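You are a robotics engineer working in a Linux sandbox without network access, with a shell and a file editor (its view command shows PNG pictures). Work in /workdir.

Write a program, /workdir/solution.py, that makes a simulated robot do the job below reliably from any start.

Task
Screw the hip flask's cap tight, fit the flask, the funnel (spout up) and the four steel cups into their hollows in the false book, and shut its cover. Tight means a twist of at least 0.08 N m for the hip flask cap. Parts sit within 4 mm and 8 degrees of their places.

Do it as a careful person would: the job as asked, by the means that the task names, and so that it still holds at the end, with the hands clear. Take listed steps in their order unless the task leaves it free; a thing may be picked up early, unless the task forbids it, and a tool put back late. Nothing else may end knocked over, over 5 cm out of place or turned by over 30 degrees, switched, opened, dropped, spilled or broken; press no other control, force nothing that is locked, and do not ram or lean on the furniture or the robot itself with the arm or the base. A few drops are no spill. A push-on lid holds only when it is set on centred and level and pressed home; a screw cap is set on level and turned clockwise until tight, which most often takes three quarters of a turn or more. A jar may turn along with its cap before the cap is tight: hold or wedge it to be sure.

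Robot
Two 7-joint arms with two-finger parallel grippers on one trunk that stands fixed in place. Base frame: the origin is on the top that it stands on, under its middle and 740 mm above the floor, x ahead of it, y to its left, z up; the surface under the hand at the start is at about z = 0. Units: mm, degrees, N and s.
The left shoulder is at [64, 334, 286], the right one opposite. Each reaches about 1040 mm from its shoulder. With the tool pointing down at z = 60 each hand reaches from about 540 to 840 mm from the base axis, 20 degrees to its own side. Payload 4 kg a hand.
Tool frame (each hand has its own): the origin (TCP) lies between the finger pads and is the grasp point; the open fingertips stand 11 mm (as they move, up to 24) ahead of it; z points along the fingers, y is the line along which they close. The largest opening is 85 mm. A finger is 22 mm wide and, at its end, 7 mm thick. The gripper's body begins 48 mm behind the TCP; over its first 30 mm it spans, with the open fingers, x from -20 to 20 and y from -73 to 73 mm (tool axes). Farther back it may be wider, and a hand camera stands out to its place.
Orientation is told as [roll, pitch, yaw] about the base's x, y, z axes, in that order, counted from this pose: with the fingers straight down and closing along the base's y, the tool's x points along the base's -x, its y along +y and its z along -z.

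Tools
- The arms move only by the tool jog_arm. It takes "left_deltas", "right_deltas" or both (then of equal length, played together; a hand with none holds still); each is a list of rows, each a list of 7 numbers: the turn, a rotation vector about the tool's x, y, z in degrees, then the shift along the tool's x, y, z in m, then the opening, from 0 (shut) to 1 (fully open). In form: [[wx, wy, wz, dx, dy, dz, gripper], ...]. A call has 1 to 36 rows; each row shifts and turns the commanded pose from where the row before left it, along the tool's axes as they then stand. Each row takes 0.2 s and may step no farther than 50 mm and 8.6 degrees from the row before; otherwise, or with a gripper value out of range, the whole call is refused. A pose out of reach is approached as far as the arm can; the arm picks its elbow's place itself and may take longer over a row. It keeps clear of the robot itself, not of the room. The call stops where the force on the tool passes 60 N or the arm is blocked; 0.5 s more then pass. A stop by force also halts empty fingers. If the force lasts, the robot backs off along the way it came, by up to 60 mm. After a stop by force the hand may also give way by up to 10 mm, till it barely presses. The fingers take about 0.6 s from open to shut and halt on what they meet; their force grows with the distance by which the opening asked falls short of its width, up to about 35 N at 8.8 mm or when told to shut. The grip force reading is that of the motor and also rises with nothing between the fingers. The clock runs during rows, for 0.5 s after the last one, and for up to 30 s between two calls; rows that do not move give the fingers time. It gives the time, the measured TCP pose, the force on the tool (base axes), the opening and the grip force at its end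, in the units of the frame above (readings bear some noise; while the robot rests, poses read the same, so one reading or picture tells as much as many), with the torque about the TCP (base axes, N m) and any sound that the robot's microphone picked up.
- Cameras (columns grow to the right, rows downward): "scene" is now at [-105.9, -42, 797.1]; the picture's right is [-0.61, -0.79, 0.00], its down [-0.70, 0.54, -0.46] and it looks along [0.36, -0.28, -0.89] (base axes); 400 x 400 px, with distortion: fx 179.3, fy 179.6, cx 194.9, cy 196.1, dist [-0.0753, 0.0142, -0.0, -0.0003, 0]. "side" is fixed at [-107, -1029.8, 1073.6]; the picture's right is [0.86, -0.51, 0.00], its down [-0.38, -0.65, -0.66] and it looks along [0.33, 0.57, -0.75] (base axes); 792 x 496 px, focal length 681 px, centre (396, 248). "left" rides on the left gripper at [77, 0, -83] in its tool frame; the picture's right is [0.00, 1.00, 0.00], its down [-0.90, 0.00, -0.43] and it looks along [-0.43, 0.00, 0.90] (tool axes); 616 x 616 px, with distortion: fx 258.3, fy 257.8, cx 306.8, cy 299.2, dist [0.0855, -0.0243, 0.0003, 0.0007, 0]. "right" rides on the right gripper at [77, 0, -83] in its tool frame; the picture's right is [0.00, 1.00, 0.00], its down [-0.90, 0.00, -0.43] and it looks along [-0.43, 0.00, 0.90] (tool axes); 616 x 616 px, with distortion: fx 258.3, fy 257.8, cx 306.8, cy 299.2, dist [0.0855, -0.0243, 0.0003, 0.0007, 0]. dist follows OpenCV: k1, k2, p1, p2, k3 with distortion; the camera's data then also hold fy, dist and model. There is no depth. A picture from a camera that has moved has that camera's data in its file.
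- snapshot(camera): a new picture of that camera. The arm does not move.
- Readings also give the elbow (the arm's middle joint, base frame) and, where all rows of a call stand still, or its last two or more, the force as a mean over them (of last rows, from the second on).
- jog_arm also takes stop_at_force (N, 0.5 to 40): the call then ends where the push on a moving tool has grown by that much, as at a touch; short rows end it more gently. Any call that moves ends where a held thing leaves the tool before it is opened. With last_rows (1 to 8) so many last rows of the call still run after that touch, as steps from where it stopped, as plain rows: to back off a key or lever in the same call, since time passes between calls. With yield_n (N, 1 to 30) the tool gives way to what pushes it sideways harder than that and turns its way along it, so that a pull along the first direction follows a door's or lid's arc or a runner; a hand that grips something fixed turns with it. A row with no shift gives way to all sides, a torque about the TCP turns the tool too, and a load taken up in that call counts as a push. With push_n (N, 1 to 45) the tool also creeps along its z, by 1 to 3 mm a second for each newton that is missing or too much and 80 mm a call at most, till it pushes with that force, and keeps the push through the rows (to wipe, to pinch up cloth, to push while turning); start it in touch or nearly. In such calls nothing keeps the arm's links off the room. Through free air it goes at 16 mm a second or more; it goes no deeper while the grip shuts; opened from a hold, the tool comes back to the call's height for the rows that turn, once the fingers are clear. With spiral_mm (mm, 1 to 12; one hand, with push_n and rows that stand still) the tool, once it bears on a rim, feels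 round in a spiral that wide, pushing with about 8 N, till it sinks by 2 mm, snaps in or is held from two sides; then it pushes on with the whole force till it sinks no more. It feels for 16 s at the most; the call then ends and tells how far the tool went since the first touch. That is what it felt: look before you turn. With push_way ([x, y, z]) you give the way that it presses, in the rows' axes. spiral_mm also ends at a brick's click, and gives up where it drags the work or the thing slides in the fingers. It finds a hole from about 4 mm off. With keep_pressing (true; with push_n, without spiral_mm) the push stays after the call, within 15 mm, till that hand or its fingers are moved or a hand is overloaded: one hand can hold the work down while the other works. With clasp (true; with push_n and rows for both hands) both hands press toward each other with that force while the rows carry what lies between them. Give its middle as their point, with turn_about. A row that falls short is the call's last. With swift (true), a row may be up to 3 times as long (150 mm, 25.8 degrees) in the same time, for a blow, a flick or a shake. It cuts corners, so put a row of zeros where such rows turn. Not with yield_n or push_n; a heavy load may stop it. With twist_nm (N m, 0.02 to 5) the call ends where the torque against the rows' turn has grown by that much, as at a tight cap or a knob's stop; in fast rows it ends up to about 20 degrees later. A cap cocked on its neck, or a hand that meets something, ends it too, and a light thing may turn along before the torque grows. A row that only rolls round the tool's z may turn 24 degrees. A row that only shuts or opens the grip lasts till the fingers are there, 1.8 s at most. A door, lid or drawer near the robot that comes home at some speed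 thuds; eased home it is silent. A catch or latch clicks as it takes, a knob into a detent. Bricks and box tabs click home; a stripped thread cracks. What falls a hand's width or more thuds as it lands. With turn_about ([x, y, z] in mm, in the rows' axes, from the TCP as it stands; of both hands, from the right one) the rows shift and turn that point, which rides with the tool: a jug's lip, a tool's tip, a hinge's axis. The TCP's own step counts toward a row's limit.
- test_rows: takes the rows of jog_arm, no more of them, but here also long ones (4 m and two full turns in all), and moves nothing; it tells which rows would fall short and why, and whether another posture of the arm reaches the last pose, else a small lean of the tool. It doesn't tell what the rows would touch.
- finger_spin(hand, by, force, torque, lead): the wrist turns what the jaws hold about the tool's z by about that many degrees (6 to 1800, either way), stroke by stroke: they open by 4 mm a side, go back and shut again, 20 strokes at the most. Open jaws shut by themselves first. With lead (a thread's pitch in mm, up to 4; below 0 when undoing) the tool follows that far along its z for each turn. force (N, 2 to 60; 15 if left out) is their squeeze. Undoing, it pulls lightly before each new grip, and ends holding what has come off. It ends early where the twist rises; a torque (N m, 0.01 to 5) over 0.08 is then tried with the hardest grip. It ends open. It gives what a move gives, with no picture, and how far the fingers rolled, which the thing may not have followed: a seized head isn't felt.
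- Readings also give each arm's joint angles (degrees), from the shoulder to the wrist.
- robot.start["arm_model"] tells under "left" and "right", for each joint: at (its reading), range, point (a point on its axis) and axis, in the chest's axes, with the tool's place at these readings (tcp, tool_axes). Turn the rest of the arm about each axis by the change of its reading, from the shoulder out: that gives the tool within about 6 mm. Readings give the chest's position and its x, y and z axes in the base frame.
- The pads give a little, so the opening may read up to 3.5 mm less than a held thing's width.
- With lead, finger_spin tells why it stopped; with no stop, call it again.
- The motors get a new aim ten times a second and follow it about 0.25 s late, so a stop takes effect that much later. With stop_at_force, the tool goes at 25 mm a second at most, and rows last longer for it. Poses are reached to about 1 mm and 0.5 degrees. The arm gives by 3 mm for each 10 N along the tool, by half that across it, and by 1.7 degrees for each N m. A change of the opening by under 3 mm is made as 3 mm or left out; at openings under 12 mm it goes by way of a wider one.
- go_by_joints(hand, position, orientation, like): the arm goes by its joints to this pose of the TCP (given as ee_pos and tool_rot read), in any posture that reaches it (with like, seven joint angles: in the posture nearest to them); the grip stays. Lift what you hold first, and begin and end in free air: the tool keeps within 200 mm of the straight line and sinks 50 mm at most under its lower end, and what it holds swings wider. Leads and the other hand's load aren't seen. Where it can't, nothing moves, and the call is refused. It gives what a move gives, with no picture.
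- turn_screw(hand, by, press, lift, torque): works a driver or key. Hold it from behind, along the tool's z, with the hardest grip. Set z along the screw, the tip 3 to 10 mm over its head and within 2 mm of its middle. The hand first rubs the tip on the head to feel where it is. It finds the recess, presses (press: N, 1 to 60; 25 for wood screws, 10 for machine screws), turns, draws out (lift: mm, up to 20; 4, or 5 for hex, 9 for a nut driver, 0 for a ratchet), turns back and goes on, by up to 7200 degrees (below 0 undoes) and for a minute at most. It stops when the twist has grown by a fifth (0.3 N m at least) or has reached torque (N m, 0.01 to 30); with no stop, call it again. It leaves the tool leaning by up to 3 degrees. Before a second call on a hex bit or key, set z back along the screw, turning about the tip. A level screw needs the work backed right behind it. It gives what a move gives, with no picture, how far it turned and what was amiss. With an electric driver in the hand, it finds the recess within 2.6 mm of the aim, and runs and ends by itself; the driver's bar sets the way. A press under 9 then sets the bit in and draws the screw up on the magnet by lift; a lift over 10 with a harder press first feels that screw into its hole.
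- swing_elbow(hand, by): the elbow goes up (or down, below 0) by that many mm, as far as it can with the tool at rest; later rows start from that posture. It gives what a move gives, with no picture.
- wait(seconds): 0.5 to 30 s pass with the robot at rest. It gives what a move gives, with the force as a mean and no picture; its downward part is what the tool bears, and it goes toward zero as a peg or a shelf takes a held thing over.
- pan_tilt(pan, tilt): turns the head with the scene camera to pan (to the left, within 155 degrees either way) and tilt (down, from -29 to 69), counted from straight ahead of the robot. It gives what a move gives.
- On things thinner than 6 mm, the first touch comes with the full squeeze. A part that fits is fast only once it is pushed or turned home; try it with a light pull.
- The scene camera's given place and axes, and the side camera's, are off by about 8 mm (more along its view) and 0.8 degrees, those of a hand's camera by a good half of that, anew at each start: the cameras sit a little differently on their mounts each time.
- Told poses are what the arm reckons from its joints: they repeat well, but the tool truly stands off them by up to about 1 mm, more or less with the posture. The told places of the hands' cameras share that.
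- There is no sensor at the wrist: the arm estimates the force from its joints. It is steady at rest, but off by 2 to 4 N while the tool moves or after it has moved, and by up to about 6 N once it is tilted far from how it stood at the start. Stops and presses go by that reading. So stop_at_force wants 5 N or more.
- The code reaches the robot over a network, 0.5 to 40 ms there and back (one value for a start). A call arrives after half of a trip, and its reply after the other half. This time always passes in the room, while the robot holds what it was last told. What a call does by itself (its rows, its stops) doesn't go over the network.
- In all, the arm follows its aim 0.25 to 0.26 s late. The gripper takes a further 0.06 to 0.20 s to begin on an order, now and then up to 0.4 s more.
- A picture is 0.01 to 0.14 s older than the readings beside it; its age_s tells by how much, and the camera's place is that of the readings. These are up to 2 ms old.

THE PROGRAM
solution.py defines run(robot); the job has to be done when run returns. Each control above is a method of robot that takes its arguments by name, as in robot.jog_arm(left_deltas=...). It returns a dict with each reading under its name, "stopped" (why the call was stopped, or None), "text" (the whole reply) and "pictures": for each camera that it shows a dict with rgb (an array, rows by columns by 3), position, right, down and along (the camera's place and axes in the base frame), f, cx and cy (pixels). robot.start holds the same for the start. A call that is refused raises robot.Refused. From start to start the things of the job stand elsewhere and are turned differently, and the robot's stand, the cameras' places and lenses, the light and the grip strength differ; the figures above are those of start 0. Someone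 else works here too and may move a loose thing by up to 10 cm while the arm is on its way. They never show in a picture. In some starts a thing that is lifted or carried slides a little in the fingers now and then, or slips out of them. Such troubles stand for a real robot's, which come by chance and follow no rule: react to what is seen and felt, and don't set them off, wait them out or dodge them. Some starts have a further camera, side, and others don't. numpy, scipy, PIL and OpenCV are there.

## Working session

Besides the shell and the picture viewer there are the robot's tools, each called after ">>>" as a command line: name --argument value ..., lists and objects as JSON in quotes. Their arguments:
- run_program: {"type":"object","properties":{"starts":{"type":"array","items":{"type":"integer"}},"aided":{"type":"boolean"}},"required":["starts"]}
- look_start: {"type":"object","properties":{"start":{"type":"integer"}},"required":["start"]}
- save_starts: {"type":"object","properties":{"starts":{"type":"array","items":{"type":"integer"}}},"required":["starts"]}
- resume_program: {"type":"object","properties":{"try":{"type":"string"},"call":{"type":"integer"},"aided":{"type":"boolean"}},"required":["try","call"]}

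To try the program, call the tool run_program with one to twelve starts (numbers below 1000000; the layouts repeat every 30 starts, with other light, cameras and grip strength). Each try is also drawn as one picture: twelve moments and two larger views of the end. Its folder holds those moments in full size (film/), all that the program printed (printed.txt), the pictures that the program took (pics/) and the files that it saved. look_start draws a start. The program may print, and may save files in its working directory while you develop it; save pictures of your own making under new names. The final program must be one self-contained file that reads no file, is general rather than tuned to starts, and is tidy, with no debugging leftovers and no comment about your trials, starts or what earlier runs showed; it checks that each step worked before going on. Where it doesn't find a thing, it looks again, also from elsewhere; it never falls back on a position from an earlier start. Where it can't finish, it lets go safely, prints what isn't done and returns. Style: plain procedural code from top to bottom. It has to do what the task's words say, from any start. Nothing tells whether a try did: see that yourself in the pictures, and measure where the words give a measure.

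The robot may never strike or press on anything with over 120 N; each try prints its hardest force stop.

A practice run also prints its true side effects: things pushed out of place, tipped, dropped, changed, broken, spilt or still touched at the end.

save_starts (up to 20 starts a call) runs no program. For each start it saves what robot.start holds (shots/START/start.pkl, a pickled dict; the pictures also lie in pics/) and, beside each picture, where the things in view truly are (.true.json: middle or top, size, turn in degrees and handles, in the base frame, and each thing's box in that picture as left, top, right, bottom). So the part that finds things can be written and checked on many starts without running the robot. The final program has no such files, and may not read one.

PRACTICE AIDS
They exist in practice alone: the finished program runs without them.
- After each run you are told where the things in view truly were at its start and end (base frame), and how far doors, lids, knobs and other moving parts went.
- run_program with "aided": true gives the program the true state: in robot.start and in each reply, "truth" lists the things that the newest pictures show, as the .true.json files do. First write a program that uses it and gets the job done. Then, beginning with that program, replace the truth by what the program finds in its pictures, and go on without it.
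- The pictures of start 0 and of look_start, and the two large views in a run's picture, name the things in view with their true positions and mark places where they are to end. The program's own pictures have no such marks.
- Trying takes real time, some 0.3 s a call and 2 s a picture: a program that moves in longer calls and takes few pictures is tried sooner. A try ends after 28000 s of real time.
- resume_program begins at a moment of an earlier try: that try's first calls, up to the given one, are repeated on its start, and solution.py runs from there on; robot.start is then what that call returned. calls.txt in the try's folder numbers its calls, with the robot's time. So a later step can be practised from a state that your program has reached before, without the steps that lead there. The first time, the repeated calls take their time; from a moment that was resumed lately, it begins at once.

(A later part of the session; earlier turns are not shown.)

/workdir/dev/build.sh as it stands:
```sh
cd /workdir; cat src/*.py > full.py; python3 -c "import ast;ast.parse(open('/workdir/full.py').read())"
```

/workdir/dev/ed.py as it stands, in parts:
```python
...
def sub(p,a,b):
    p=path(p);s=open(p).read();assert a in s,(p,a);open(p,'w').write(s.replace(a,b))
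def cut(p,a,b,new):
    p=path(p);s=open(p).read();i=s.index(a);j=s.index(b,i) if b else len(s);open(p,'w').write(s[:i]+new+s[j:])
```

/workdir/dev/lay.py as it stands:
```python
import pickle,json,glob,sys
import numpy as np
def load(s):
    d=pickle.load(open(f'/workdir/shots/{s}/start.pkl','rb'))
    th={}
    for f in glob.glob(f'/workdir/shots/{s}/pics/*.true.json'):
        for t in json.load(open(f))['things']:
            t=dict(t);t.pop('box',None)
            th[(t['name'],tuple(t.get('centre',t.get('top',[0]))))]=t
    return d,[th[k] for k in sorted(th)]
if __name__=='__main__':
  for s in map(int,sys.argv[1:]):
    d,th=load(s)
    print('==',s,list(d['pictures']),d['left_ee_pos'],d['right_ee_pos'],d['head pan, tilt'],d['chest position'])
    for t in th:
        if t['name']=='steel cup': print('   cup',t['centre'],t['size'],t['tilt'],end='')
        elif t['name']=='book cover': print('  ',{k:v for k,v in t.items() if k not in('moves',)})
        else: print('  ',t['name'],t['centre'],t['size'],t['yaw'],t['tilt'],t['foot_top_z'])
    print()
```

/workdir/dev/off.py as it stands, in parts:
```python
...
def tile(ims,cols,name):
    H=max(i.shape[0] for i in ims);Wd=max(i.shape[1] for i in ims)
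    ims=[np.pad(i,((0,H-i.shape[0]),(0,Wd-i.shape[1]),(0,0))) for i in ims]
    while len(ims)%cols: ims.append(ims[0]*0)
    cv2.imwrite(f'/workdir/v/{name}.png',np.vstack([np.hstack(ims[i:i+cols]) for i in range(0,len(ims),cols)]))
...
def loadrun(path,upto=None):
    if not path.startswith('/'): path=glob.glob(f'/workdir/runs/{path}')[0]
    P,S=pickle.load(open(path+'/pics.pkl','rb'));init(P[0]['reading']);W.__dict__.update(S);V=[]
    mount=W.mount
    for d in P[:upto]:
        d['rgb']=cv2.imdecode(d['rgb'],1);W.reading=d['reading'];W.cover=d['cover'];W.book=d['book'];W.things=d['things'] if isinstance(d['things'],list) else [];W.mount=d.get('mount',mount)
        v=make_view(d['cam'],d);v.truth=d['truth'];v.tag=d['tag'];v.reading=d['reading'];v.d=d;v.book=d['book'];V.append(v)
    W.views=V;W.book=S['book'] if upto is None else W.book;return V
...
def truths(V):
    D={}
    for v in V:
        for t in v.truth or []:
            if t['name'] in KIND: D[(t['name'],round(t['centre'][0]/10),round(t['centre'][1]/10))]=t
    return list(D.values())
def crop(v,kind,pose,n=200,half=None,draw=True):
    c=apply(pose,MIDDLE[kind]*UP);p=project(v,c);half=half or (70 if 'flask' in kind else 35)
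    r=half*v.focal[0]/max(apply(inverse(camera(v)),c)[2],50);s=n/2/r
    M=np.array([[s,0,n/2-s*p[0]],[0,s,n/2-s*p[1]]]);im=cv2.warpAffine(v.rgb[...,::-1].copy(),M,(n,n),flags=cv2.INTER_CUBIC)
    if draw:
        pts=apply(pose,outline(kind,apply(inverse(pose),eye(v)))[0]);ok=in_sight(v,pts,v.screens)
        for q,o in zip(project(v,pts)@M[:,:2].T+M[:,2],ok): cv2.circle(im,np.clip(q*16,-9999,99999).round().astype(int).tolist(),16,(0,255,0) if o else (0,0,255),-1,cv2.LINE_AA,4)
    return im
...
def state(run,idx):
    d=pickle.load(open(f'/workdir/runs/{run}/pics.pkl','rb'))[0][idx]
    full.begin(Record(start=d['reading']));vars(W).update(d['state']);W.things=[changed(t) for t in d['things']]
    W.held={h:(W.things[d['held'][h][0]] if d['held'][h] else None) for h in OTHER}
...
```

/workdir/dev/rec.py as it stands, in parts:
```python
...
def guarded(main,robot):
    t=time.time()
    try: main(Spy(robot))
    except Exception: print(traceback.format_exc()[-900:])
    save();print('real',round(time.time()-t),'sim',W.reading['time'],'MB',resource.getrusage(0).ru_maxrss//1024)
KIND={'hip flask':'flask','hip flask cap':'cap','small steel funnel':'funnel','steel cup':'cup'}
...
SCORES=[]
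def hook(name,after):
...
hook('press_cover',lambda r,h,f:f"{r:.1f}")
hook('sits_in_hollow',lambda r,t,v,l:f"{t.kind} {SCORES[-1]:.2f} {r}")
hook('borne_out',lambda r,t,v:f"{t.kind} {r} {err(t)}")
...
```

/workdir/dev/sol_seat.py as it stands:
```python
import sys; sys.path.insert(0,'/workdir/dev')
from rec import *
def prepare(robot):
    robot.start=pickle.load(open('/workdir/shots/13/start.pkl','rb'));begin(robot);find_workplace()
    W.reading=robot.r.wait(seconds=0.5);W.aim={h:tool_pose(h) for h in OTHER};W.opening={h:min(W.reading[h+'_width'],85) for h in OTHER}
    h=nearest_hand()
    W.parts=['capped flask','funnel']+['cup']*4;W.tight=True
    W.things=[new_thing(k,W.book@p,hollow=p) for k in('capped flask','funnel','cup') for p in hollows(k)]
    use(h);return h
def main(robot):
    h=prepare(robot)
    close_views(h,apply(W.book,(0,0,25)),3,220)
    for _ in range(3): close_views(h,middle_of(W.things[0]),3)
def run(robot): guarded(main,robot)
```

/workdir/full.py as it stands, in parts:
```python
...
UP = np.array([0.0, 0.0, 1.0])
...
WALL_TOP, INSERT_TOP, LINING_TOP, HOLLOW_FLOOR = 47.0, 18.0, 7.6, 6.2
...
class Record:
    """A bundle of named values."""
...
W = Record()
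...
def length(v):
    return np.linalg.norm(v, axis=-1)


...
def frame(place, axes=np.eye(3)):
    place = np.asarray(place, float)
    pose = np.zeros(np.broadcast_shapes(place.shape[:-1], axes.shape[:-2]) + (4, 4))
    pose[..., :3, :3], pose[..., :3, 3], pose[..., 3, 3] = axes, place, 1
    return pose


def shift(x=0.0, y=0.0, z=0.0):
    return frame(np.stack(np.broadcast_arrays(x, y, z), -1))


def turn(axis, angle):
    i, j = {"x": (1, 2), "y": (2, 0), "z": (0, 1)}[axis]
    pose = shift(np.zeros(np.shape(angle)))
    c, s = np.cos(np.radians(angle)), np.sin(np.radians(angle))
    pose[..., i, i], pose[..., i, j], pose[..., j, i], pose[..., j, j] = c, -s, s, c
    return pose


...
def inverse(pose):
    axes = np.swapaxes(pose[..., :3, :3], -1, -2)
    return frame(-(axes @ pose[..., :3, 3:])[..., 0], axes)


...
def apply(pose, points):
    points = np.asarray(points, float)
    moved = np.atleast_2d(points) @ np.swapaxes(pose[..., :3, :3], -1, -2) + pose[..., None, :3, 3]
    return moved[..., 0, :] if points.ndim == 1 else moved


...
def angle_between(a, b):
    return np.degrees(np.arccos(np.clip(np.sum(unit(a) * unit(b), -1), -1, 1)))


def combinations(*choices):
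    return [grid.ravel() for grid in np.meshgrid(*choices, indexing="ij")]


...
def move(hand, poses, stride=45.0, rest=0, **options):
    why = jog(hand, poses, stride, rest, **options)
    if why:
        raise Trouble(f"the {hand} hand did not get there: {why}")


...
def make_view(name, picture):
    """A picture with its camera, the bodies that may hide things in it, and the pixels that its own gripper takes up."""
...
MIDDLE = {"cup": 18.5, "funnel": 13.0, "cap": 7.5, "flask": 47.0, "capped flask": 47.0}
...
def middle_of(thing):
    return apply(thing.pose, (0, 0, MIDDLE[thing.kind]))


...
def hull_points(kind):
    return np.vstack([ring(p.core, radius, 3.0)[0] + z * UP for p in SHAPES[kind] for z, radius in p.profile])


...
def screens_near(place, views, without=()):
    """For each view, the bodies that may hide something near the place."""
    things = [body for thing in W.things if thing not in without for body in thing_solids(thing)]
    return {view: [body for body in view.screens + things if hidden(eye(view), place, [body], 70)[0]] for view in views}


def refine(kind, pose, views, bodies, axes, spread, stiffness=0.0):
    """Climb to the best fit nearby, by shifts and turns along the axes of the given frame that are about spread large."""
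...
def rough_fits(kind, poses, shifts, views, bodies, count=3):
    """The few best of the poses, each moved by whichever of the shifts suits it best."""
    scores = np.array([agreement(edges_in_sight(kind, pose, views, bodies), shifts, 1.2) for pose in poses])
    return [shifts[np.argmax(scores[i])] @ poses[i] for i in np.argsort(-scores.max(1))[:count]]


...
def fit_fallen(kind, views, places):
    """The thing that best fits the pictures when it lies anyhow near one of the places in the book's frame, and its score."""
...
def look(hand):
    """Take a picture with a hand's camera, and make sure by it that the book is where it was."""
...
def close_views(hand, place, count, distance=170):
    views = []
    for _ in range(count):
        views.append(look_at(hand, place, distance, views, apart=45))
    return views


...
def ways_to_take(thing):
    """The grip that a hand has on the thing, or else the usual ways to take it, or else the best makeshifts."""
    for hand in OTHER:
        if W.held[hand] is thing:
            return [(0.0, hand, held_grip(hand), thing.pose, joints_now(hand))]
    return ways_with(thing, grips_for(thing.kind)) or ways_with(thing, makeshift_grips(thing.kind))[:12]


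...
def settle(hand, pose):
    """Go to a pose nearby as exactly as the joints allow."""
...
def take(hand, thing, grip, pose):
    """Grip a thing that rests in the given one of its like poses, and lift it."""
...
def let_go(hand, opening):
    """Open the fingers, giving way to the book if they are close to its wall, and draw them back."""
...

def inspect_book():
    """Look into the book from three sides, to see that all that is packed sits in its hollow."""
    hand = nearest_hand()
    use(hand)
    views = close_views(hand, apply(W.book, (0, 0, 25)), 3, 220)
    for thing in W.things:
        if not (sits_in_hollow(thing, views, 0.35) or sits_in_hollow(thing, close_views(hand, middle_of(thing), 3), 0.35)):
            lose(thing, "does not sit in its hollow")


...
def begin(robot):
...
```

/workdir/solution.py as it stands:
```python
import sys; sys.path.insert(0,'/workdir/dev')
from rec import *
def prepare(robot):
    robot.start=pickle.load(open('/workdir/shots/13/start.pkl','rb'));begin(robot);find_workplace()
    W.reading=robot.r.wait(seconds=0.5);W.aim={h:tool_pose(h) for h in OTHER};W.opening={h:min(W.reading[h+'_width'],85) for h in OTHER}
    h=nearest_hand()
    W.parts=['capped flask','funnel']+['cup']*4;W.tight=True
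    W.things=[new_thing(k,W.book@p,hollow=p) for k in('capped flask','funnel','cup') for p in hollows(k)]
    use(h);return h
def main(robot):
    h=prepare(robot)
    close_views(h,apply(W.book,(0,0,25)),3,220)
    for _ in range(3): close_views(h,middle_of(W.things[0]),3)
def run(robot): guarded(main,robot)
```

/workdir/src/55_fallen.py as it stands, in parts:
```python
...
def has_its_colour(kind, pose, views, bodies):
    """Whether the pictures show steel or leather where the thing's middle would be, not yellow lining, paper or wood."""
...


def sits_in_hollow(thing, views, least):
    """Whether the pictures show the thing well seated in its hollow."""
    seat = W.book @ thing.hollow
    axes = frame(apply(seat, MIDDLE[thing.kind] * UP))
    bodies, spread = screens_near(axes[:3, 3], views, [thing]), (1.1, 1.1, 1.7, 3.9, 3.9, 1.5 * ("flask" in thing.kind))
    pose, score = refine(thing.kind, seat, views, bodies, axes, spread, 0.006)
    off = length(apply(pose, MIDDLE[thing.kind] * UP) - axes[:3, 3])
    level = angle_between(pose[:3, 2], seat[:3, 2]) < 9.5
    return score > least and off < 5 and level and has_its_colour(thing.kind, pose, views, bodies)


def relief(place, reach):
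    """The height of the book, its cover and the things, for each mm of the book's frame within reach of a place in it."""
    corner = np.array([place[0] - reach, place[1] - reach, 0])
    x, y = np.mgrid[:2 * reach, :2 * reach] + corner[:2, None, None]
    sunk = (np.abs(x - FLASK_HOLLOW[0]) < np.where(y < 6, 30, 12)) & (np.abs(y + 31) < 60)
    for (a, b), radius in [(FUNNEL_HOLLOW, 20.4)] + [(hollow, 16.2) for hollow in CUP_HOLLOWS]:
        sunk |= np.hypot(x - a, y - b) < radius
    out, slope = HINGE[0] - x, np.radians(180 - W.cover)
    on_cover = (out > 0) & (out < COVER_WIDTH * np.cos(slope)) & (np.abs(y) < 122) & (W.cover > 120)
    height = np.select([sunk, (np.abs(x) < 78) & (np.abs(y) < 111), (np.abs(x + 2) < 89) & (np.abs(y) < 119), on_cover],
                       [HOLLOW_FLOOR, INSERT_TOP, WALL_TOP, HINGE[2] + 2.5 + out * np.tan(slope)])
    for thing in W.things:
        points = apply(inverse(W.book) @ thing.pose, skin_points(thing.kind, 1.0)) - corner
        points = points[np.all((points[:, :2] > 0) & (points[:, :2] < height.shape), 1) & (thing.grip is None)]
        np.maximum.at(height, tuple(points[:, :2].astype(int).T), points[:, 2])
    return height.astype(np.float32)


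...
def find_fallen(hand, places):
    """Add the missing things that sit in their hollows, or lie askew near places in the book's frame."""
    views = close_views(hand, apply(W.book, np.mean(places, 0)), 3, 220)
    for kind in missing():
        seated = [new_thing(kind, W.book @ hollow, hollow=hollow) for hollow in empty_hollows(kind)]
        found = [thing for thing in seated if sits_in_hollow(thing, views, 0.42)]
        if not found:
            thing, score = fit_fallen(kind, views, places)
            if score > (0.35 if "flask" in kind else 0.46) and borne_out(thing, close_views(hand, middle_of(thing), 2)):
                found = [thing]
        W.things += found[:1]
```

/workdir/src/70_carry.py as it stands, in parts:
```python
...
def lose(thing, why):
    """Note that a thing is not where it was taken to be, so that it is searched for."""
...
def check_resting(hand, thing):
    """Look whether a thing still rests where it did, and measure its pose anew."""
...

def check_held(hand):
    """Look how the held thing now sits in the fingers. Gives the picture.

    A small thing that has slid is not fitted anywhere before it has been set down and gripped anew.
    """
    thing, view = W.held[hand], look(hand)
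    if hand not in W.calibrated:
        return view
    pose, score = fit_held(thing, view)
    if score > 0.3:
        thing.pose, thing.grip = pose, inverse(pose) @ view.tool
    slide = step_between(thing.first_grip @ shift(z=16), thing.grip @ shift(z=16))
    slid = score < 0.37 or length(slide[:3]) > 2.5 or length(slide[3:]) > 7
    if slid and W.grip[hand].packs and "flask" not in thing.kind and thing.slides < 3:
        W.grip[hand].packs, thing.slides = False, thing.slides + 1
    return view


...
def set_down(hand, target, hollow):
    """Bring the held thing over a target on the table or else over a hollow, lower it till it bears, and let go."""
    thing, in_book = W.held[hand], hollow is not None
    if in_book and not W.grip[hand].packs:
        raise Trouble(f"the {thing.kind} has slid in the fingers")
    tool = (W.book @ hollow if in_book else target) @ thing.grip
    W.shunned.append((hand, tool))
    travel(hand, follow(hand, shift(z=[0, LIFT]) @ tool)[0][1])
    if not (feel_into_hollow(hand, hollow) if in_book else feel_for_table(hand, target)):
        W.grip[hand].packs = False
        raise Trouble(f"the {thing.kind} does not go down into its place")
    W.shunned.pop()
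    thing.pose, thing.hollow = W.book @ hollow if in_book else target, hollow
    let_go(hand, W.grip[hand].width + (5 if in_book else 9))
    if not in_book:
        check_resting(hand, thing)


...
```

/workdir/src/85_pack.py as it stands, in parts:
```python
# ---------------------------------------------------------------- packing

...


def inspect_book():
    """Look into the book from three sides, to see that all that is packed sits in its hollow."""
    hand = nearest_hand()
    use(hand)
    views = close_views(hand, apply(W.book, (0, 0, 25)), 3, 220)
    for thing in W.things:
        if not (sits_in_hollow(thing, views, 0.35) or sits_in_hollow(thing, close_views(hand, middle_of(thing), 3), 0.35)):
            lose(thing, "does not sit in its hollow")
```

```bash
cd /workdir/dev; python3 - <<'E'
from ed import *
cut('55_fallen.py','def sits_in_hollow','def relief','''def fit_at_hollow(thing, views, bodies):
    """The best pose of a thing at its hollow, be it seated, raised or caught askew on the rim, and its score."""
    seat = W.book @ thing.hollow
    foot = frame(apply(seat, MIDDLE[thing.kind] * UP) * (1, 1, 0) + HOLLOW_FLOOR * UP)
    heading, lean = combinations(range(0, 360, 45), (4, 7.5, 12, 18))
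    leant = foot @ frame((0, 0, 0), W.book[:3, :3]) @ turn("z", heading)
    leant = leant @ turn("x", lean) @ inverse(leant) @ seat
    leant = shift(z=HOLLOW_FLOOR - apply(leant, hull_points(thing.kind))[..., 2].min(1)) @ leant
    others = rough_fits(thing.kind, np.vstack([leant, shift(z=(4, 8, 12)) @ seat]),
                        shift(*combinations(*[np.arange(-4.5, 5, 1.5)] * 2)), views, bodies)
    spread = (0.8, 0.8, 0.8, 2, 2, 2 * ("flask" in thing.kind))
    return max((refine(thing.kind, pose, views, bodies, pose @ shift(z=MIDDLE[thing.kind]), spread, 0.004)
                for pose in [seat] + others), key=lambda fit: fit[1])


def sits_in_hollow(thing, views, least):
    """Whether the pictures show the thing well seated in its hollow."""
    seat = W.book @ thing.hollow
    middle = apply(seat, MIDDLE[thing.kind] * UP)
    bodies = screens_near(middle, views, [thing])
    pose, score = fit_at_hollow(thing, views, bodies)
    near = length(apply(pose, MIDDLE[thing.kind] * UP) - middle) < 3.5 and angle_between(pose[:3, 2], seat[:3, 2]) < 7
    return score > least and near and has_its_colour(thing.kind, pose, views, bodies)


''')
E
cat ed.py; cd ..; sh dev/build.sh; cd dev; cat > t29.py <<'E'
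# seat fits: t29.py GLOB  (inspection triples)
from off import *
import os
def rep(t,U):
    seat=W.book@t.hollow;m=apply(seat,MIDDLE[t.kind]*UP);t0=time.time()
    p,s=fit_at_hollow(t,U,screens_near(m,U,[t]));d=(apply(p,MIDDLE[t.kind]*UP)-m)@W.book[:3,:3]
    return [s,*d,angle_between(p[:3,2],seat[:3,2]),time.time()-t0]
R={}
for path in sorted(sum((glob.glob('/workdir/runs/'+g) for g in sys.argv[2:]),[])):
    run=os.path.basename(path);P=pickle.load(open(path+'/pics.pkl','rb'))[0]
    I=[i for i,d in enumerate(P) if 'inspect_book' in d['tag'] or run[:3]=='045' and 'close_views' in d['tag']]
    for k in range(0,len(I)-2,3):
        U=[]
        for i in I[k:k+3]:
            d=P[i];full.begin(Record(start=d['reading']));vars(W).update(d['state']);W.things=d['things']
            U.append(make_view(d['cam'],{**d,'rgb':cv2.imdecode(d['rgb'],1)}))
        for t in W.things:
            if getattr(t,'hollow',None) is not None: R[run,k,t.kind,int(t.hollow[1,3])]=rep(t,U)
pickle.dump(R,open(sys.argv[1],'wb'))
E
timeout 500 python3 t29.py /tmp/r0.pkl '045*'; python3 -c "
import pickle,numpy as np
np.set_printoptions(precision=2,suppress=True)
for k,v in pickle.load(open('/tmp/r0.pkl','rb')).items(): print(k,np.array(v))"
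```

```text
def path(p): return p if '/' in p else '/workdir/src/'+p+'.py'*(not p.endswith('.py'))
def sub(p,a,b):
    p=path(p);s=open(p).read();assert a in s,(p,a);open(p,'w').write(s.replace(a,b))
def cut(p,a,b,new):
    p=path(p);s=open(p).read();i=s.index(a);j=s.index(b,i) if b else len(s);open(p,'w').write(s[:i]+new+s[j:])
('045_start163', 0, 'capped flask', -89) [0.69 1.42 1.92 6.66 7.63 0.84]
('045_start163', 0, 'funnel', 76) [0.53 0.08 0.38 2.04 2.88 0.41]
('045_start163', 0, 'cup', -81) [0.59 0.69 0.56 1.39 3.32 0.27]
('045_start163', 0, 'cup', -27) [ 0.53 -0.4  -0.4   0.45  1.03  0.28]
('045_start163', 0, 'cup', 27) [0.56 0.25 0.2  0.55 0.23 0.29]
('045_start163', 0, 'cup', 81) [ 0.59 -1.26  0.9   0.55  7.61  0.25]
('045_start163', 3, 'capped flask', -89) [0.71 0.35 1.88 6.37 7.   0.85]
('045_start163', 3, 'funnel', 76) [ 0.43 -1.31  0.4   0.56  0.57  0.4 ]
('045_start163', 3, 'cup', -81) [ 0.68 -1.77  0.55  1.86  2.55  0.25]
('045_start163', 3, 'cup', -27) [ 0.58 -0.6  -0.75  0.85  0.66  0.28]
('045_start163', 3, 'cup', 27) [ 0.62 -0.05  0.4   0.55  1.96  0.24]
('045_start163', 3, 'cup', 81) [ 0.46 -0.71 -0.86  1.98  3.93  0.21]
('045_start163', 6, 'capped flask', -89) [0.62 0.86 1.97 6.43 7.33 0.82]
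('045_start163', 6, 'funnel', 76) [ 0.43 -1.01  0.38  0.97  1.67  0.39]
('045_start163', 6, 'cup', -81) [ 0.59 -0.55  1.51  0.5   2.19  0.25]
('045_start163', 6, 'cup', -27) [ 0.54 -0.6   0.55  0.7   0.76  0.28]
('045_start163', 6, 'cup', 27) [ 0.56 -0.55  0.2  -0.25  0.81  0.29]
('045_start163', 6, 'cup', 81) [ 0.54 -0.75 -0.6   0.9   0.52  0.31]
('045_start163', 9, 'capped flask', -89) [0.61 0.77 1.96 6.36 7.19 0.86]
('045_start163', 9, 'funnel', 76) [ 0.49 -1.06  0.54  0.78  1.11  0.4 ]
('045_start163', 9, 'cup', -81) [ 0.54 -0.25  1.86  0.47  1.65  0.29]
('045_start163', 9, 'cup', -27) [0.58 0.1  0.5  1.15 0.48 0.25]
('045_start163', 9, 'cup', 27) [ 0.52 -0.43 -0.3   1.11  1.83  0.26]
('045_start163', 9, 'cup', 81) [ 0.55  0.5  -0.35 -0.45  2.26  0.28]
```

```bash
cd /workdir/dev; (timeout 560 python3 t29.py /tmp/r1.pkl '034*' '035*' > /tmp/a.txt 2>&1 & timeout 560 python3 t29.py /tmp/r2.pkl '037*' '038*' '039*' '040*' > /tmp/b.txt 2>&1; wait); tail -5 /tmp/a.txt /tmp/b.txt; cat > t30.py <<'E'
import pickle,numpy as np
np.set_printoptions(precision=2,suppress=True)
R={**pickle.load(open('/tmp/r1.pkl','rb')),**pickle.load(open('/tmp/r2.pkl','rb'))}
for kind in('capped flask','funnel','cup'):
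    A=np.array([v for k,v in R.items() if k[2]==kind]);print(kind,len(A),'med',np.median(A,0),'sd',A.std(0),'minscore',np.sort(A[:,0])[:4])
for k,v in R.items():
    if np.linalg.norm(v[1:4])>3 or v[4]>6 or v[0]<.36: print(k,np.array(v))
E
python3 t30.py
```

```text
capped flask 47 med [ 0.61 -0.   -0.05  0.35  0.5   0.77] sd [0.04 0.68 0.68 0.5  0.29 0.06] minscore [0.51 0.54 0.54 0.55]
funnel 47 med [ 0.54 -0.04  0.09  1.24  2.86  0.41] sd [0.04 0.94 0.81 1.08 1.74 0.03] minscore [0.45 0.46 0.46 0.47]
cup 188 med [ 0.55 -0.19 -0.03  0.59  2.55  0.3 ] sd [0.04 1.35 1.05 0.77 2.66 0.05] minscore [0.43 0.46 0.46 0.46]
('034_start104', 0, 'cup', -80) [ 0.64  3.14 -0.74  1.28 12.77  0.35]
('034_start104', 0, 'cup', -27) [ 0.55  0.05  2.09  1.22 10.97  0.31]
('034_start104', 0, 'cup', 80) [0.56 0.21 0.52 1.56 7.7  0.31]
('034_start117', 0, 'cup', 27) [ 0.54 -1.22  1.88  1.13 11.58  0.38]
('034_start117', 0, 'cup', -27) [ 0.57 -3.34 -0.37  0.65  8.1   0.3 ]
('034_start62', 0, 'cup', 80) [0.53 1.73 0.69 1.15 9.61 0.24]
('035_start120', 0, 'cup', -81) [ 0.53 -0.19 -2.47  2.15  6.62  0.4 ]
('035_start120', 0, 'cup', 80) [0.49 2.61 1.43 0.8  6.15 0.3 ]
('035_start120', 0, 'cup', 26) [0.5  0.09 0.63 0.72 6.4  0.29]
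('035_start120', 0, 'cup', -26) [ 0.51 -3.29  0.13  2.56 13.38  0.3 ]
('035_start120', 0, 'funnel', 75) [0.54 3.05 0.72 3.9  2.41 0.39]
('035_start122', 0, 'cup', 81) [ 0.6  -1.42 -2.69  0.85  1.82  0.3 ]
('035_start124', 0, 'funnel', 75) [ 0.49  0.19 -0.46  4.45  1.25  0.37]
('035_start125', 0, 'cup', 27) [ 0.52 -0.71 -2.96  1.84  3.84  0.29]
('035_start125', 0, 'cup', 80) [ 0.55 -1.13 -0.91  3.72 13.84  0.28]
('035_start125', 0, 'funnel', 75) [ 0.53 -0.21 -1.41  2.21  6.54  0.38]
('035_start126', 0, 'cup', -81) [0.46 2.77 0.42 1.47 2.54 0.27]
('035_start128', 0, 'cup', -81) [ 0.57 -0.96 -1.04  1.01  8.27  0.27]
('037_start132', 0, 'cup', 27) [ 0.51  2.88 -1.85  0.3   6.86  0.45]
('037_start135', 0, 'cup', 27) [ 0.47 -2.71  1.84  0.96  6.45  0.41]
('037_start135', 0, 'funnel', 76) [ 0.46  2.23 -1.23  2.21  5.79  0.39]
('037_start140', 0, 'cup', 81) [ 0.6  -1.35 -1.06  0.56  6.33  0.29]
('038_start136', 0, 'cup', 80) [ 0.53 -1.82  1.1   0.73  9.25  0.24]
('038_start139', 0, 'cup', -27) [ 0.51 -3.79 -0.82  1.23  3.86  0.29]
('038_start139', 0, 'funnel', 75) [ 0.47 -1.08 -0.07  2.37  7.68  0.41]
('038_start144', 0, 'cup', -81) [ 0.61  1.93 -0.16  2.71 13.69  0.27]
('038_start145', 0, 'cup', 26) [ 0.52 -2.5  -0.58  1.65  1.55  0.4 ]
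('038_start145', 0, 'cup', -27) [ 0.51 -2.98 -2.48  1.52  1.3   0.3 ]
('038_start145', 0, 'cup', 80) [ 0.54 -2.55 -0.57  2.    1.87  0.28]
('038_start145', 0, 'funnel', 76) [ 0.48 -1.27 -0.92  4.1   0.62  0.41]
('038_start146', 0, 'cup', -80) [ 0.55  0.25  2.21 -0.01  8.26  0.27]
('038_start151', 0, 'cup', -80) [ 0.56 -0.01  3.    0.6   4.59  0.26]
('038_start151', 0, 'funnel', 75) [ 0.56 -0.38 -0.65  2.78  6.88  0.36]
('038_start151', 0, 'cup', 80) [0.52 0.53 0.06 1.41 8.57 0.28]
('038_start152', 0, 'cup', 27) [ 0.57  1.3  -0.7   1.06  6.3   0.28]
('038_start152', 0, 'cup', 80) [ 0.51  2.23 -1.05  0.43  6.93  0.25]
('040_start153', 0, 'cup', 27) [ 0.49 -2.94  0.16  0.97  3.94  0.29]tail: option used in invalid context -- 5
```

```bash
cd /workdir; python3 - <<'E'
s=open('dev/sol_seat.py').read()
s=s[:s.index('def main')]+'''def main(robot):
    h=prepare(robot)
    for offs in ([(3.5,0),(0,4),(-4.5,0),(-5,2),(-3,-5.5)],):
        for t,(x,y) in zip(W.things[1:],offs):
            hol=t.hollow;w=[w for w in ways_to_take(t) if w[2].packs and w[1]==h]
            if not w: print('no way',t.kind);continue
            _,_,g,p,_=w[0];take(h,t,g,p)
            tool=frame(W.book[:3,:3]@(x,y,12.8))@p@t.grip
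            move(h,[shift(z=20)@tool],10);settle(h,tool);let_go(h,g.width+6)
            t.pose,t.hollow=W.book@hol,hol
        close_views(h,apply(W.book,(0,0,25)),3,220)
        for x in W.truth:
            if x['name'] in KIND: print(x['name'],apply(inverse(W.book),x['centre']),x['tilt'])
        for t in W.things[1:]: close_views(h,middle_of(t),3)
def run(robot): guarded(main,robot)
'''
open('dev/sol_seat2.py','w').write(s)
E
cp dev/sol_seat2.py solution.py
```

```text
(no output)
```

>>> resume_program --try "041_start163" --call 283 --aided true

```text
start 163: the program ran to its end; ended at 641 s after 129 calls; force stops 0; side effects: none; picture: runs/046_start163/film.png
truly, at the start (base frame, mm): false book middle [402.0, -346.0, 24.0], turned -136.0 degrees; hip flask middle [525.0, -493.0, 53.0], turned -19.0 degrees; small steel funnel middle [320.0, -638.0, 19.0], turned 92.0 degrees; steel cup middle [260.0, -515.0, 18.0], turned -74.0 degrees; steel cup middle [375.0, -532.0, 18.0], turned -71.0 degrees; steel cup middle [225.0, -412.0, 18.0], turned 61.0 degrees; steel cup middle [8.0, -211.0, 18.0], turned -160.0 degrees; hip flask cap middle [460.0, -726.0, 8.0], turned -176.0 degrees; book cover middle [522.0, -228.0, 94.0], turned to 150.0 degrees (shut 0.0, open 150.0)
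truly, at the end (base frame, mm): false book middle [401.0, -347.0, 24.0], turned -135.0 degrees; hip flask middle [397.0, -302.0, 23.0], turned 45.0 degrees; small steel funnel middle [475.0, -380.0, 25.0], turned 164.0 degrees; steel cup middle [345.0, -362.0, 28.0], turned -41.0 degrees; steel cup middle [383.0, -401.0, 28.0], turned -73.0 degrees; steel cup middle [312.0, -322.0, 24.0], turned 33.0 degrees; steel cup middle [425.0, -436.0, 24.0], turned -127.0 degrees; hip flask cap middle [432.0, -337.0, 29.0], turned 25.0 degrees; book cover middle [520.0, -229.0, 94.0], turned to 150.0 degrees (shut 0.0, open 150.0)
truly, parts that move: book cover turns from 0 (shut) to 150 (open) degrees: 150 at the start, 150 to 150 on the way, 150 at the end
no way cup
no way cup
hip flask [-27.7 -34.8  23. ] 83
small steel funnel [-27.4  75.5  25. ] 0
steel cup [ 51.5 -29.3  28. ] 31
steel cup [52.4 25.1 28. ] 38
steel cup [ 46.5 -80.9  24. ] 0
steel cup [47.6 79.6 24. ] 0
hip flask cap [-27.5  14.7  29. ] 83
real 145 sim 641.2 MB 239
```

```bash
cd /workdir/dev; python3 - <<'E'
from ed import *
cut('55_fallen.py','def fit_at_hollow','def relief','''def seat_scores(thing, views, bodies):
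    """How well a thing fits the pictures when seated in its hollow, and when raised or caught askew on the rim."""
    kind, seat = thing.kind, W.book @ thing.hollow
    heading, lean = combinations(range(0, 360, 30), (7.5, 12) if "flask" in kind else (15, 23, 31, 39))
    mouth = W.book @ shift(*apply(thing.hollow, MIDDLE[kind] * UP)[:2], INSERT_TOP) @ turn("z", heading)
    askew = mouth @ turn("x", lean) @ inverse(mouth) @ seat
    askew = shift(z=HOLLOW_FLOOR - apply(askew, hull_points(kind))[..., 2].min(1)) @ askew
    shifts = shift(*combinations(*[np.arange(-4.5, 5, 1.5)] * 2))
    scores, spread = [0.0, 0.0], (0.8, 0.8, 0.8, 1.9, 1.9, 1.9 * ("flask" in kind))
    for pose in [seat] + rough_fits(kind, np.vstack([askew, shift(z=(8, 12)) @ seat]), shifts, views, bodies, 4):
        pose, score = refine(kind, pose, views, bodies, pose @ shift(z=MIDDLE[kind]), spread, 0.004)
        off = length(apply(pose, MIDDLE[kind] * UP) - apply(seat, MIDDLE[kind] * UP))
        amiss = int(off > 4 or angle_between(pose[:3, 2], seat[:3, 2]) > (5 if "flask" in kind else 15))
        scores[amiss] = max(scores[amiss], score)
    return scores


def sits_in_hollow(thing, views, least):
    """Whether the pictures show the thing well seated in its hollow."""
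    seat = W.book @ thing.hollow
    bodies = screens_near(apply(seat, MIDDLE[thing.kind] * UP), views, [thing])
    seated, amiss = seat_scores(thing, views, bodies)
    return seated > max(least, amiss - 0.05) and has_its_colour(thing.kind, seat, views, bodies)


''')
E
cd ..; sh dev/build.sh; cd dev; cat > t29.py <<'E'
# seat fits: t29.py OUT GLOB..  (inspection triples)
from off import *
import os
def rep(t,U):
    seat=W.book@t.hollow;m=apply(seat,MIDDLE[t.kind]*UP)
    return seat_scores(t,U,screens_near(m,U,[t]))
R={}
for path in sorted(sum((glob.glob('/workdir/runs/'+g) for g in sys.argv[2:]),[])):
    run=os.path.basename(path);P=pickle.load(open(path+'/pics.pkl','rb'))[0]
    I=[i for i,d in enumerate(P) if 'inspect_book' in d['tag'] or run[:3] in('045','046') and 'close_views' in d['tag']]
    for k in range(0,len(I)-2,3):
        U=[]
        for i in I[k:k+3]:
            d=P[i];full.begin(Record(start=d['reading']));vars(W).update(d['state']);W.things=d['things']
            U.append(make_view(d['cam'],{**d,'rgb':cv2.imdecode(d['rgb'],1)}))
        for t in W.things:
            if getattr(t,'hollow',None) is not None: R[run,k,t.kind,int(t.hollow[1,3])]=rep(t,U)
pickle.dump(R,open(sys.argv[1],'wb'))
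E
cat > t30.py <<'E'
import pickle,numpy as np
np.set_printoptions(precision=2,suppress=True,linewidth=170)
R={**pickle.load(open('/tmp/r1.pkl','rb')),**pickle.load(open('/tmp/r2.pkl','rb'))}
bad=lambda k:k[0][:3] in('045','046') and 'flask' in k[2] or k[0][:3]=='046' and abs(k[3])<30
for kind in('capped flask','funnel','cup'):
    A=np.array([v for k,v in R.items() if k[2]==kind and not bad(k)]);print(kind,len(A),'seat min',np.sort(A[:,0])[:6],'gain max',np.sort(A[:,1]-A[:,0])[-8:])
    print('  BAD',[np.round(v,2).tolist() for k,v in R.items() if k[2]==kind and bad(k)])
E
(timeout 560 python3 t29.py /tmp/r1.pkl '034*' '035*' '045*' > /tmp/a.txt 2>&1 & timeout 560 python3 t29.py /tmp/r2.pkl '037*' '038*' '039*' '040*' '046*' > /tmp/b.txt 2>&1; wait); cat /tmp/a.txt /tmp/b.txt; python3 t30.py
```

```text
capped flask 47 seat min [0.51 0.54 0.54 0.55 0.55 0.55] gain max [-0.08 -0.08 -0.08 -0.08 -0.07 -0.05 -0.04 -0.03]
  BAD [[0.29, 0.69], [0.31, 0.71], [0.29, 0.62], [0.34, 0.61], [0.27, 0.65], [0.24, 0.6], [0.26, 0.65], [0.33, 0.63], [0.23, 0.61], [0.25, 0.64]]
funnel 57 seat min [0.42 0.43 0.44 0.44 0.45 0.46] gain max [-0.04 -0.03 -0.03 -0.02 -0.01  0.    0.01  0.02]
  BAD []
cup 216 seat min [0.43 0.43 0.44 0.45 0.45 0.45] gain max [0.08 0.08 0.09 0.09 0.15 0.15 0.16 0.2 ]
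  BAD [[0.18, 0.59], [0.07, 0.57], [0.13, 0.69], [0.2, 0.49], [0.17, 0.59], [0.13, 0.55], [0.1, 0.6], [0.09, 0.62], [0.08, 0.6], [0.09, 0.58], [0.1, 0.66], [0.12, 0.64]]
```

```bash
cd /workdir/dev; python3 - <<'E'
from ed import *
cut('55_fallen.py','def sits_in_hollow','def relief','''def sits_in_hollow(thing, views, least=0.35):
    """Whether the pictures show the thing well seated in its hollow."""
    seat, doubt = W.book @ thing.hollow, 0.22 if thing.kind == "cup" else 0.06
    bodies = screens_near(apply(seat, MIDDLE[thing.kind] * UP), views, [thing])
    seated, amiss = seat_scores(thing, views, bodies)
    return seated > max(least, amiss - doubt) and has_its_colour(thing.kind, seat, views, bodies)


''')
sub('70_carry.py','''def check_held(hand):''','''def check_seated(hand, thing, views):
    """Make sure by the pictures, or else by closer ones, that a packed thing sits in its hollow."""
    if not (sits_in_hollow(thing, views) or sits_in_hollow(thing, close_views(hand, middle_of(thing), 3))):
        lose(thing, "does not sit in its hollow")


def check_held(hand):''')
sub('70_carry.py','''    if not in_book:
        check_resting(hand, thing)
''','''    if in_book:
        check_seated(hand, thing, [look(hand)])
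    else:
        check_resting(hand, thing)
''')
cut('85_pack.py','        if not (sits_in_hollow','','''        check_seated(hand, thing, views)


''')
E
cd ..; sh dev/build.sh; cd dev; python3 names.py; python3 - <<'E'
s=open('sol_seat.py').read()
s=s[:s.index('def main')]+'''def main(robot):
    prepare(robot);full.begin=lambda r:None;full.run(robot)
def run(robot): guarded(main,robot)
'''
open('sol_seat3.py','w').write(s)
s=open('rec.py').read()
s=s.replace('''hook('sits_in_hollow',lambda r,t,v,l:f"{t.kind} {SCORES[-1]:.2f} {r}")''','''hook('seat_scores',lambda r,*a:SCORES.extend(r))
hook('sits_in_hollow',lambda r,t,v,*l:f"{t.kind} n{len(v)} {SCORES[-2]:.2f} {SCORES[-1]:.2f} {r}")''')
open('rec.py','w').write(s)
E
cp sol_seat3.py ../solution.py; tail -3 ../runs/046_start163/calls.txt
```

```text
unused [] lines 2499 long 0
410 638.5 s go_by_joints
411 641.2 s go_by_joints
412 641.2 s snapshot
```

```bash
cd /workdir; tail -4 solution.py
```

```text
    use(h);return h
def main(robot):
    prepare(robot);full.begin=lambda r:None;full.run(robot)
def run(robot): guarded(main,robot)
```

>>> resume_program --try "046_start163" --call 411 --aided true

```text
start 163: the program ran to its end; ended at 1161 s after 316 calls; force stops 0; side effects: none; picture: runs/047_start163/film.png
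truly, at the start (base frame, mm): false book middle [402.0, -346.0, 24.0], turned -136.0 degrees; hip flask middle [525.0, -493.0, 53.0], turned -19.0 degrees; small steel funnel middle [320.0, -638.0, 19.0], turned 92.0 degrees; steel cup middle [260.0, -515.0, 18.0], turned -74.0 degrees; steel cup middle [375.0, -532.0, 18.0], turned -71.0 degrees; steel cup middle [225.0, -412.0, 18.0], turned 61.0 degrees; steel cup middle [8.0, -211.0, 18.0], turned -160.0 degrees; hip flask cap middle [460.0, -726.0, 8.0], turned -176.0 degrees; book cover middle [522.0, -228.0, 94.0], turned to 150.0 degrees (shut 0.0, open 150.0)
truly, at the end (base frame, mm): false book middle [402.0, -349.0, 24.0], turned -135.0 degrees; hip flask middle [397.0, -301.0, 16.0], turned 45.0 degrees; steel cup middle [350.0, -361.0, 24.0], turned 8.0 degrees; steel cup middle [390.0, -400.0, 24.0], turned -68.0 degrees; steel cup middle [311.0, -324.0, 24.0], turned 33.0 degrees; steel cup middle [427.0, -437.0, 24.0], turned -127.0 degrees; hip flask cap middle [433.0, -337.0, 16.0], turned 45.0 degrees
truly, parts that move: book cover turns from 0 (shut) to 150 (open) degrees: 150 at the start, -0 to 150 on the way, -0 at the end
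At 684 s: the capped flask does not sit in its hollow.
At 859 s: the cup does not sit in its hollow.
At 1012 s: the cup does not sit in its hollow.
At 1083 s: the cup lay where no hand could grip it.
The job is done.
real 700 sim 1160.8 MB 332
```

```bash
cd /workdir; grep -v "go_by_joints\|swing_elbow\|identify\|refit" runs/047_start163/log.txt | cut -c1-170 | head -110
```

```text
671.3 sits_in_hollow capped flask n3 0.27 0.66 False  MB 192
683.9 sits_in_hollow capped flask n3 0.35 0.67 False 
683.9 back_off  
698.5 find_things missing ['capped flask'] pics 13 (28s) MB 262
743.0 sits_in_hollow capped flask n3 0.35 0.67 False 
743.0 fit_fallen capped flask 0.65 [-28 -40  22] err[ 0.7  0.1 -0.1] tilt 83/83 pics 16 (94s)
778.1 borne_out capped flask True err[ 0.7 -0.4 -0.4] tilt 83/83 
778.1 plan_carry capped flask [ 360 -265   15] right tilt 78 w58 cost 66 cover 150 final False to [ 529 -496    9] (6s)
787.8 check_resting capped flask [0.73, 0.67] err[ 0.7 -0.2 -0.4] tilt 83/83 
792.4 take right capped flask tilt 78 w 58.1
794.1 check_held 0.59 w58.1 [-0.7  0.2  0.3  0.2] err[ 0.7  0.1 -0.2] tilt 83/83 pic19 
797.3 check_held 0.60 w58.1 [-0.9  0.2 -0.2  0.1] err[0.1 0.  0.1] tilt 90/90 pic20 
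799.9 check_held 0.56 w58.1 [-0.9  0.3 -0.6  0.3] err[-0.3  0.1  1.4] tilt 90/90 pic21 
802.5 take_reading right [530.1, -548.2, 26.5] {'stopped': 'row 8 (right hand): FORCE'} 
806.0 check_resting capped flask [0.66, 0.66] err[ 0.5  0.1 -0.2] tilt 90/90 
806.0 set_down right [ 529 -496    9] (17s)
806.0 plan_carry capped flask [ 529 -496    9] right tilt 84 w58 cost 5 cover 150 final True to [ 359 -262   16] 
808.7 check_resting capped flask [0.7, 0.7] err[ 0.5  0.1 -0.2] tilt 90/90 
813.3 take right capped flask tilt 84 w 58.1
815.0 check_held 0.64 w58.1 [-0.5  0.  -0.  -0.5] err[ 0.   0.7 -0. ] tilt 90/90 pic24 
818.3 check_held 0.59 w58.1 [-0.1 -0.1 -0.2 -0.2] err[0.  0.1 0.1] tilt 90/90 pic25 
820.9 check_held 0.62 w58.1 [ 0.2  0.3 -0.7  0.1] err[ 0.4 -0.4  0.6] tilt 89/90 pic26 
823.9 take_reading right [393.7, -296.5, 31.4] {'stopped': 'row 6 (right hand): FORCE'} 
827.4 sits_in_hollow capped flask n1 0.66 0.58 True 
827.4 set_down right [ 359 -262   16] (18s)
844.9 sits_in_hollow funnel n3 0.50 0.39 True 
844.9 sits_in_hollow cup n3 0.56 0.46 True 
844.9 sits_in_hollow cup n3 0.09 0.60 False 
858.9 sits_in_hollow cup n3 0.11 0.58 False 
858.9 back_off  
881.3 find_things missing ['cup'] pics 39 (19s)
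902.3 sits_in_hollow cup n3 0.12 0.61 False 
902.3 fit_fallen cup 0.59 [ 50 -29  28] err[ 0.8 -0.5  0.9] tilt 32/31 pics 42 (19s)
928.5 borne_out cup True err[ 0.7 -0.4  0.8] tilt 31/31 
928.5 plan_carry cup [ 354 -358   12] right tilt -15 w37 cost 78 cover 150 final False to [ 424 -650    0] (5s)
936.7 check_resting cup [0.55, 0.57] err[ 0.9 -0.3  0.8] tilt 31/31 
944.1 take right cup tilt -15 w 35.9
945.8 check_held 0.64 w35.9 [-2.2  0.7  2.   2.3] err[ 0.2 -0.2  0. ] tilt 33/33 pic45 
945.8 SLIDE cup [ 0.4 -0.8 -0.1 -6.5] down [ 0.6 -0.   0.8] w 35.9
948.7 check_held 0.68 w35.9 [-2.   0.4  2.5  0.1] err[ 0.4 -1.8  0.3] tilt 3/0 pic46 
948.7 SLIDE cup [ 0.8 -0.2 -0.2  4.1] down [ 0.6 -0.   0.8] w 35.9
951.2 check_held 0.73 w35.9 [-1.7  0.8  2.7 -0.1] err[ 0.4 -2.6  0.2] tilt 1/2 pic47 
953.6 take_reading right [430.8, -635.2, 42.2] {'stopped': 'row 8 (right hand): FORCE'} 
957.1 check_resting cup [0.78, 0.78] err[ 0.5 -1.8  0.5] tilt 0/0 
957.1 set_down right [ 424 -650    0] (16s)
957.1 plan_carry cup [ 421 -649    0] right tilt -15 w37 cost 3 cover 150 final True to [ 349 -360    6] 
961.2 check_resting cup [0.63, 0.71] err[ 0.5 -1.5  0.5] tilt 0/0 
965.6 take right cup tilt -15 w 36.7
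967.3 check_held 0.71 w36.7 [ 0.4  0.3 -0.1 -1.3] err[ 0.4 -1.1  0.2] tilt 1/0 pic50 
970.4 check_held 0.59 w36.7 [ 0.2  0.3  0.2 -1.4] err[ 0.4 -0.9 -0.2] tilt 1/1 pic51 
972.9 check_held 0.57 w36.7 [ 0.1  0.6  0.1 -1.4] err[ 0.3 -1.4 -0.3] tilt 0/1 pic52 
976.9 take_reading right [350.9, -358.4, 55.9] {'stopped': 'row 6 (right hand): FORCE'} 
980.4 sits_in_hollow cup n1 0.57 0.59 True 
980.4 set_down right [ 349 -360    6] (20s)
995.0 sits_in_hollow funnel n3 0.47 0.45 True 
995.0 sits_in_hollow cup n3 0.48 0.41 True 
995.0 sits_in_hollow cup n3 0.08 0.49 False 
1012.4 sits_in_hollow cup n3 0.05 0.57 False 
1012.4 back_off  
1019.6 find_things missing ['cup'] pics 63 (4s)
1040.8 sits_in_hollow cup n3 0.10 0.50 False 
1040.8 fit_fallen cup 0.55 [50 24 28] err[0.8 0.2 0.1] tilt 43/43 pics 66 (16s)
1066.1 borne_out cup True err[ 1.  -0.3  0. ] tilt 42/43 
1066.1 plan_carry NONE 
1078.7 take_reading right [386.1, -400.9, 77.8] {'stopped': 'row 15 (right hand): FORCE'} 
1082.9 drag_clear cup [50 24 28] (17s)
1082.9 back_off  
1087.8 find_things missing ['cup'] pics 71 (4s)
1109.4 sits_in_hollow cup n3 0.60 0.46 True 
1123.6 sits_in_hollow funnel n3 0.49 0.45 True 
1123.6 sits_in_hollow cup n3 0.52 0.48 True 
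1123.6 sits_in_hollow cup n3 0.44 0.36 True 
1123.6 sits_in_hollow capped flask n3 0.60 0.00 True 
1123.6 sits_in_hollow cup n3 0.53 0.44 True 
1123.6 sits_in_hollow cup n3 0.50 0.41 True 
1142.3 take_reading right [272.1, -297.7, 84.8] {'heard': 'click'} 
1145.7 cover_angle 0.0 0.87 
1145.7 swing_cover None 3.5 (26s)
1152.3 take_reading right [361.5, -390.8, 74.6] {'stopped': 'row 13 (right hand): FORCE'} 
1153.6 press_cover 50.4 (8s)
1153.6 back_off  
1153.6 back_off  
```

```bash
cd /workdir/dev; cp ../full.py full_047.py; cat > t31.py <<'E'
from off import *
places=list(product((-38,42),(-76,0,76),(25,)))
run='040_start155';V=loadrun(run,212)
for n in eval(sys.argv[1]):
    state(run,n-1);U=V[n-3:n];x=[t for t in truths(V[n-3:n+2]) if t['name']=='hip flask'][0]
    t,s=fit_fallen('capped flask',U,places)
    print(n,round(s,2),apply(t.pose,53*UP)-x['centre'],flush=True)
    if s>.6: pickle.dump((n,t.pose),open('/tmp/lean.pkl','wb'));tile([crop(v,t.kind,t.pose,400,110) for v in U],3,'a')
E
(timeout 560 python3 t31.py "(101,111,119)" > /tmp/a.txt 2>&1 & timeout 560 python3 t31.py "(150,181,210)" > /tmp/b.txt 2>&1; wait); cat /tmp/a.txt /tmp/b.txt; grep -n "def hand_spheres" -A22 ../src/10_geom.py; grep -n "^def obstacles" -A45 ../src/10_geom.py
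```

```text
101 0.71 [1.  0.  0.4]
111 0.66 [ 0.4 -0.8  0.3]
119 0.43 [-4.2 -0.8  5.9]
150 0.69 [ 1.2 -0.1 -0. ]
181 0.25 [-8.4 -2.2  8.4]
210 0.28 [-23.2  17.6  12.1]
140:def hand_spheres(opening):
141-    """The gripper, its camera and the wrist as rows of x, y, z, radius in the tool frame."""
142-    half, tip = opening / 2, fingertip(opening)
143-    knuckle = np.array([45 + 0.4 * half, -60 - 0.62 * half])
144-    side = [(x, half + 3.6, tip - z, 3.7) for x in (-8, 0, 8) for z in (3.2, 10, 18, 26, 34)]
145-    side += [(x, half + y, tip - z, r) for x in (-7, 7)
146-             for y, z, r in ((7.5, 26, 5.5), (7.5, 37, 6.5), (18, 45, 7), (25.5, 51, 7))]
147-    side += [(x, half + 7.5, tip - 44.5, 7) for x in (-13, 13)]
148-    side += [(x, half / 2 + 10, tip / 2 - 61, 9) for x in (-11, 11)]
149-    side += [(x, *(knuckle + share * ([half + 25.5, tip - 51] - knuckle)), 11) for x in (-9, 9) for share in (0, 0.35, 0.7)]
150-    side += [(x, 27, -88, 20) for x in (-25, 25)] + [(55, 27, -152, 24)]
151-    middle = [(0, 0, -112, 43), (0, 0, -150, 42), (0, 0, -190, 45), (0, 0, -230, 46), (0, 0, -270, 50),
152-              (0, 0, -HAND_LENGTH, 58), (82, 0, -95, 21), (55, 0, -105, 16)]
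153-    return np.vstack([side, np.multiply(side, [1, -1, 1, 1]), middle])
154-
155-
156-# ---------------------------------------------------------------- obstacles
157-
158-def solid(pose, half, corner=0.0, name=""):
159-    """A box about the pose's origin whose edges along z are rounded; a cylinder is a box that is all corner."""
160-    return Record(inverse=inverse(pose), half=np.array(half, float), corner=corner, name=name)
161-
162-
234:def obstacles(hand, without=(), other_arm=True):
235-    """All that the hand has to keep clear of, but for the things named."""
236-    bodies = book_solids() + stand_solids() + W.walls + W.clutter
237-    if W.book is not None:
238-        # The insert round the flask's hollow and its notches. The fingertips may touch down on it.
239-        spans = [*product([(-77, 77)], [(-110, -91), (6, 110)]), *product([(-77, -59), (1, 77)], [(-110, -60), (-24, 110)])]
240-        bodies += [block(W.book, x, y, (0, INSERT_TOP - 2.5), name="insert") for x, y in spans + [((24, 77), (-60, -24))]]
241-    if other_arm:
242-        bodies += arm_solids(OTHER[hand])
243-    for thing in W.things:
244-        if thing is not W.held[hand] and thing not in without:
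245-            bodies += thing_solids(thing)
246-    return bodies
247-
248-
249-def gaps(centres, radii, bodies):
250-    """For each set of spheres, the least distance to the bodies, less the berth that each sort of body is given."""
251-    least = np.full(centres.shape[:-2], 60.0)
252-    middle = (centres.min(-2) + centres.max(-2)) / 2
253-    extent = np.max(length(centres - middle[..., None, :]) + radii, -1)
254-    for body in bodies:
255-        berth = {"wall": 15, "arm": 12, "trunk": 8, "foot": 12}.get(body.name, 0)
256-        near = distance_to(body, middle) - extent - berth < least
257-        if near.any():
258-            least[near] = np.minimum(least[near], np.min(distance_to(body, centres[near]) - radii, -1) - berth)
259-    return least
260-
261-
262-def clearance(hand, joints, opening, bodies, load=None):
263-    """How far the arm, in each of the postures, stays from the bodies. Touching the table counts as a clash too."""
264-    if len(joints) > 2000:
265-        return np.concatenate([clearance(hand, half, opening, bodies, load) for half in np.array_split(joints, 2)])
266-    pose, elbow = forward(hand, joints), elbow_frame(hand, joints)[:, None, :3, 3]
267-    spheres = hand_spheres(opening) if load is None else np.vstack([hand_spheres(opening), load])
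268-    centres = apply(pose, spheres[:, :3])
269-    over_table = np.min(centres[..., 2] - spheres[:, 3] * np.where(spheres[:, 3] > 6, 1.15, 1), -1)
270-    least = np.minimum(gaps(centres, spheres[:, 3], bodies), np.where(over_table < 1.2, over_table - 1.2, 60))
271-    shares = np.linspace(0, 0.8, 5)[:, None]
272-    links = np.concatenate([elbow + shares * (apply(pose, [(0, 0, -HAND_LENGTH)]) - elbow),
273-                            elbow + shares[1:4] * (W.shoulder[hand] - elbow)], 1)
274-    return np.minimum(least, gaps(links, 70.0, [body for body in bodies if body.name not in ("foot", "unseen")]))
275-
276-
```

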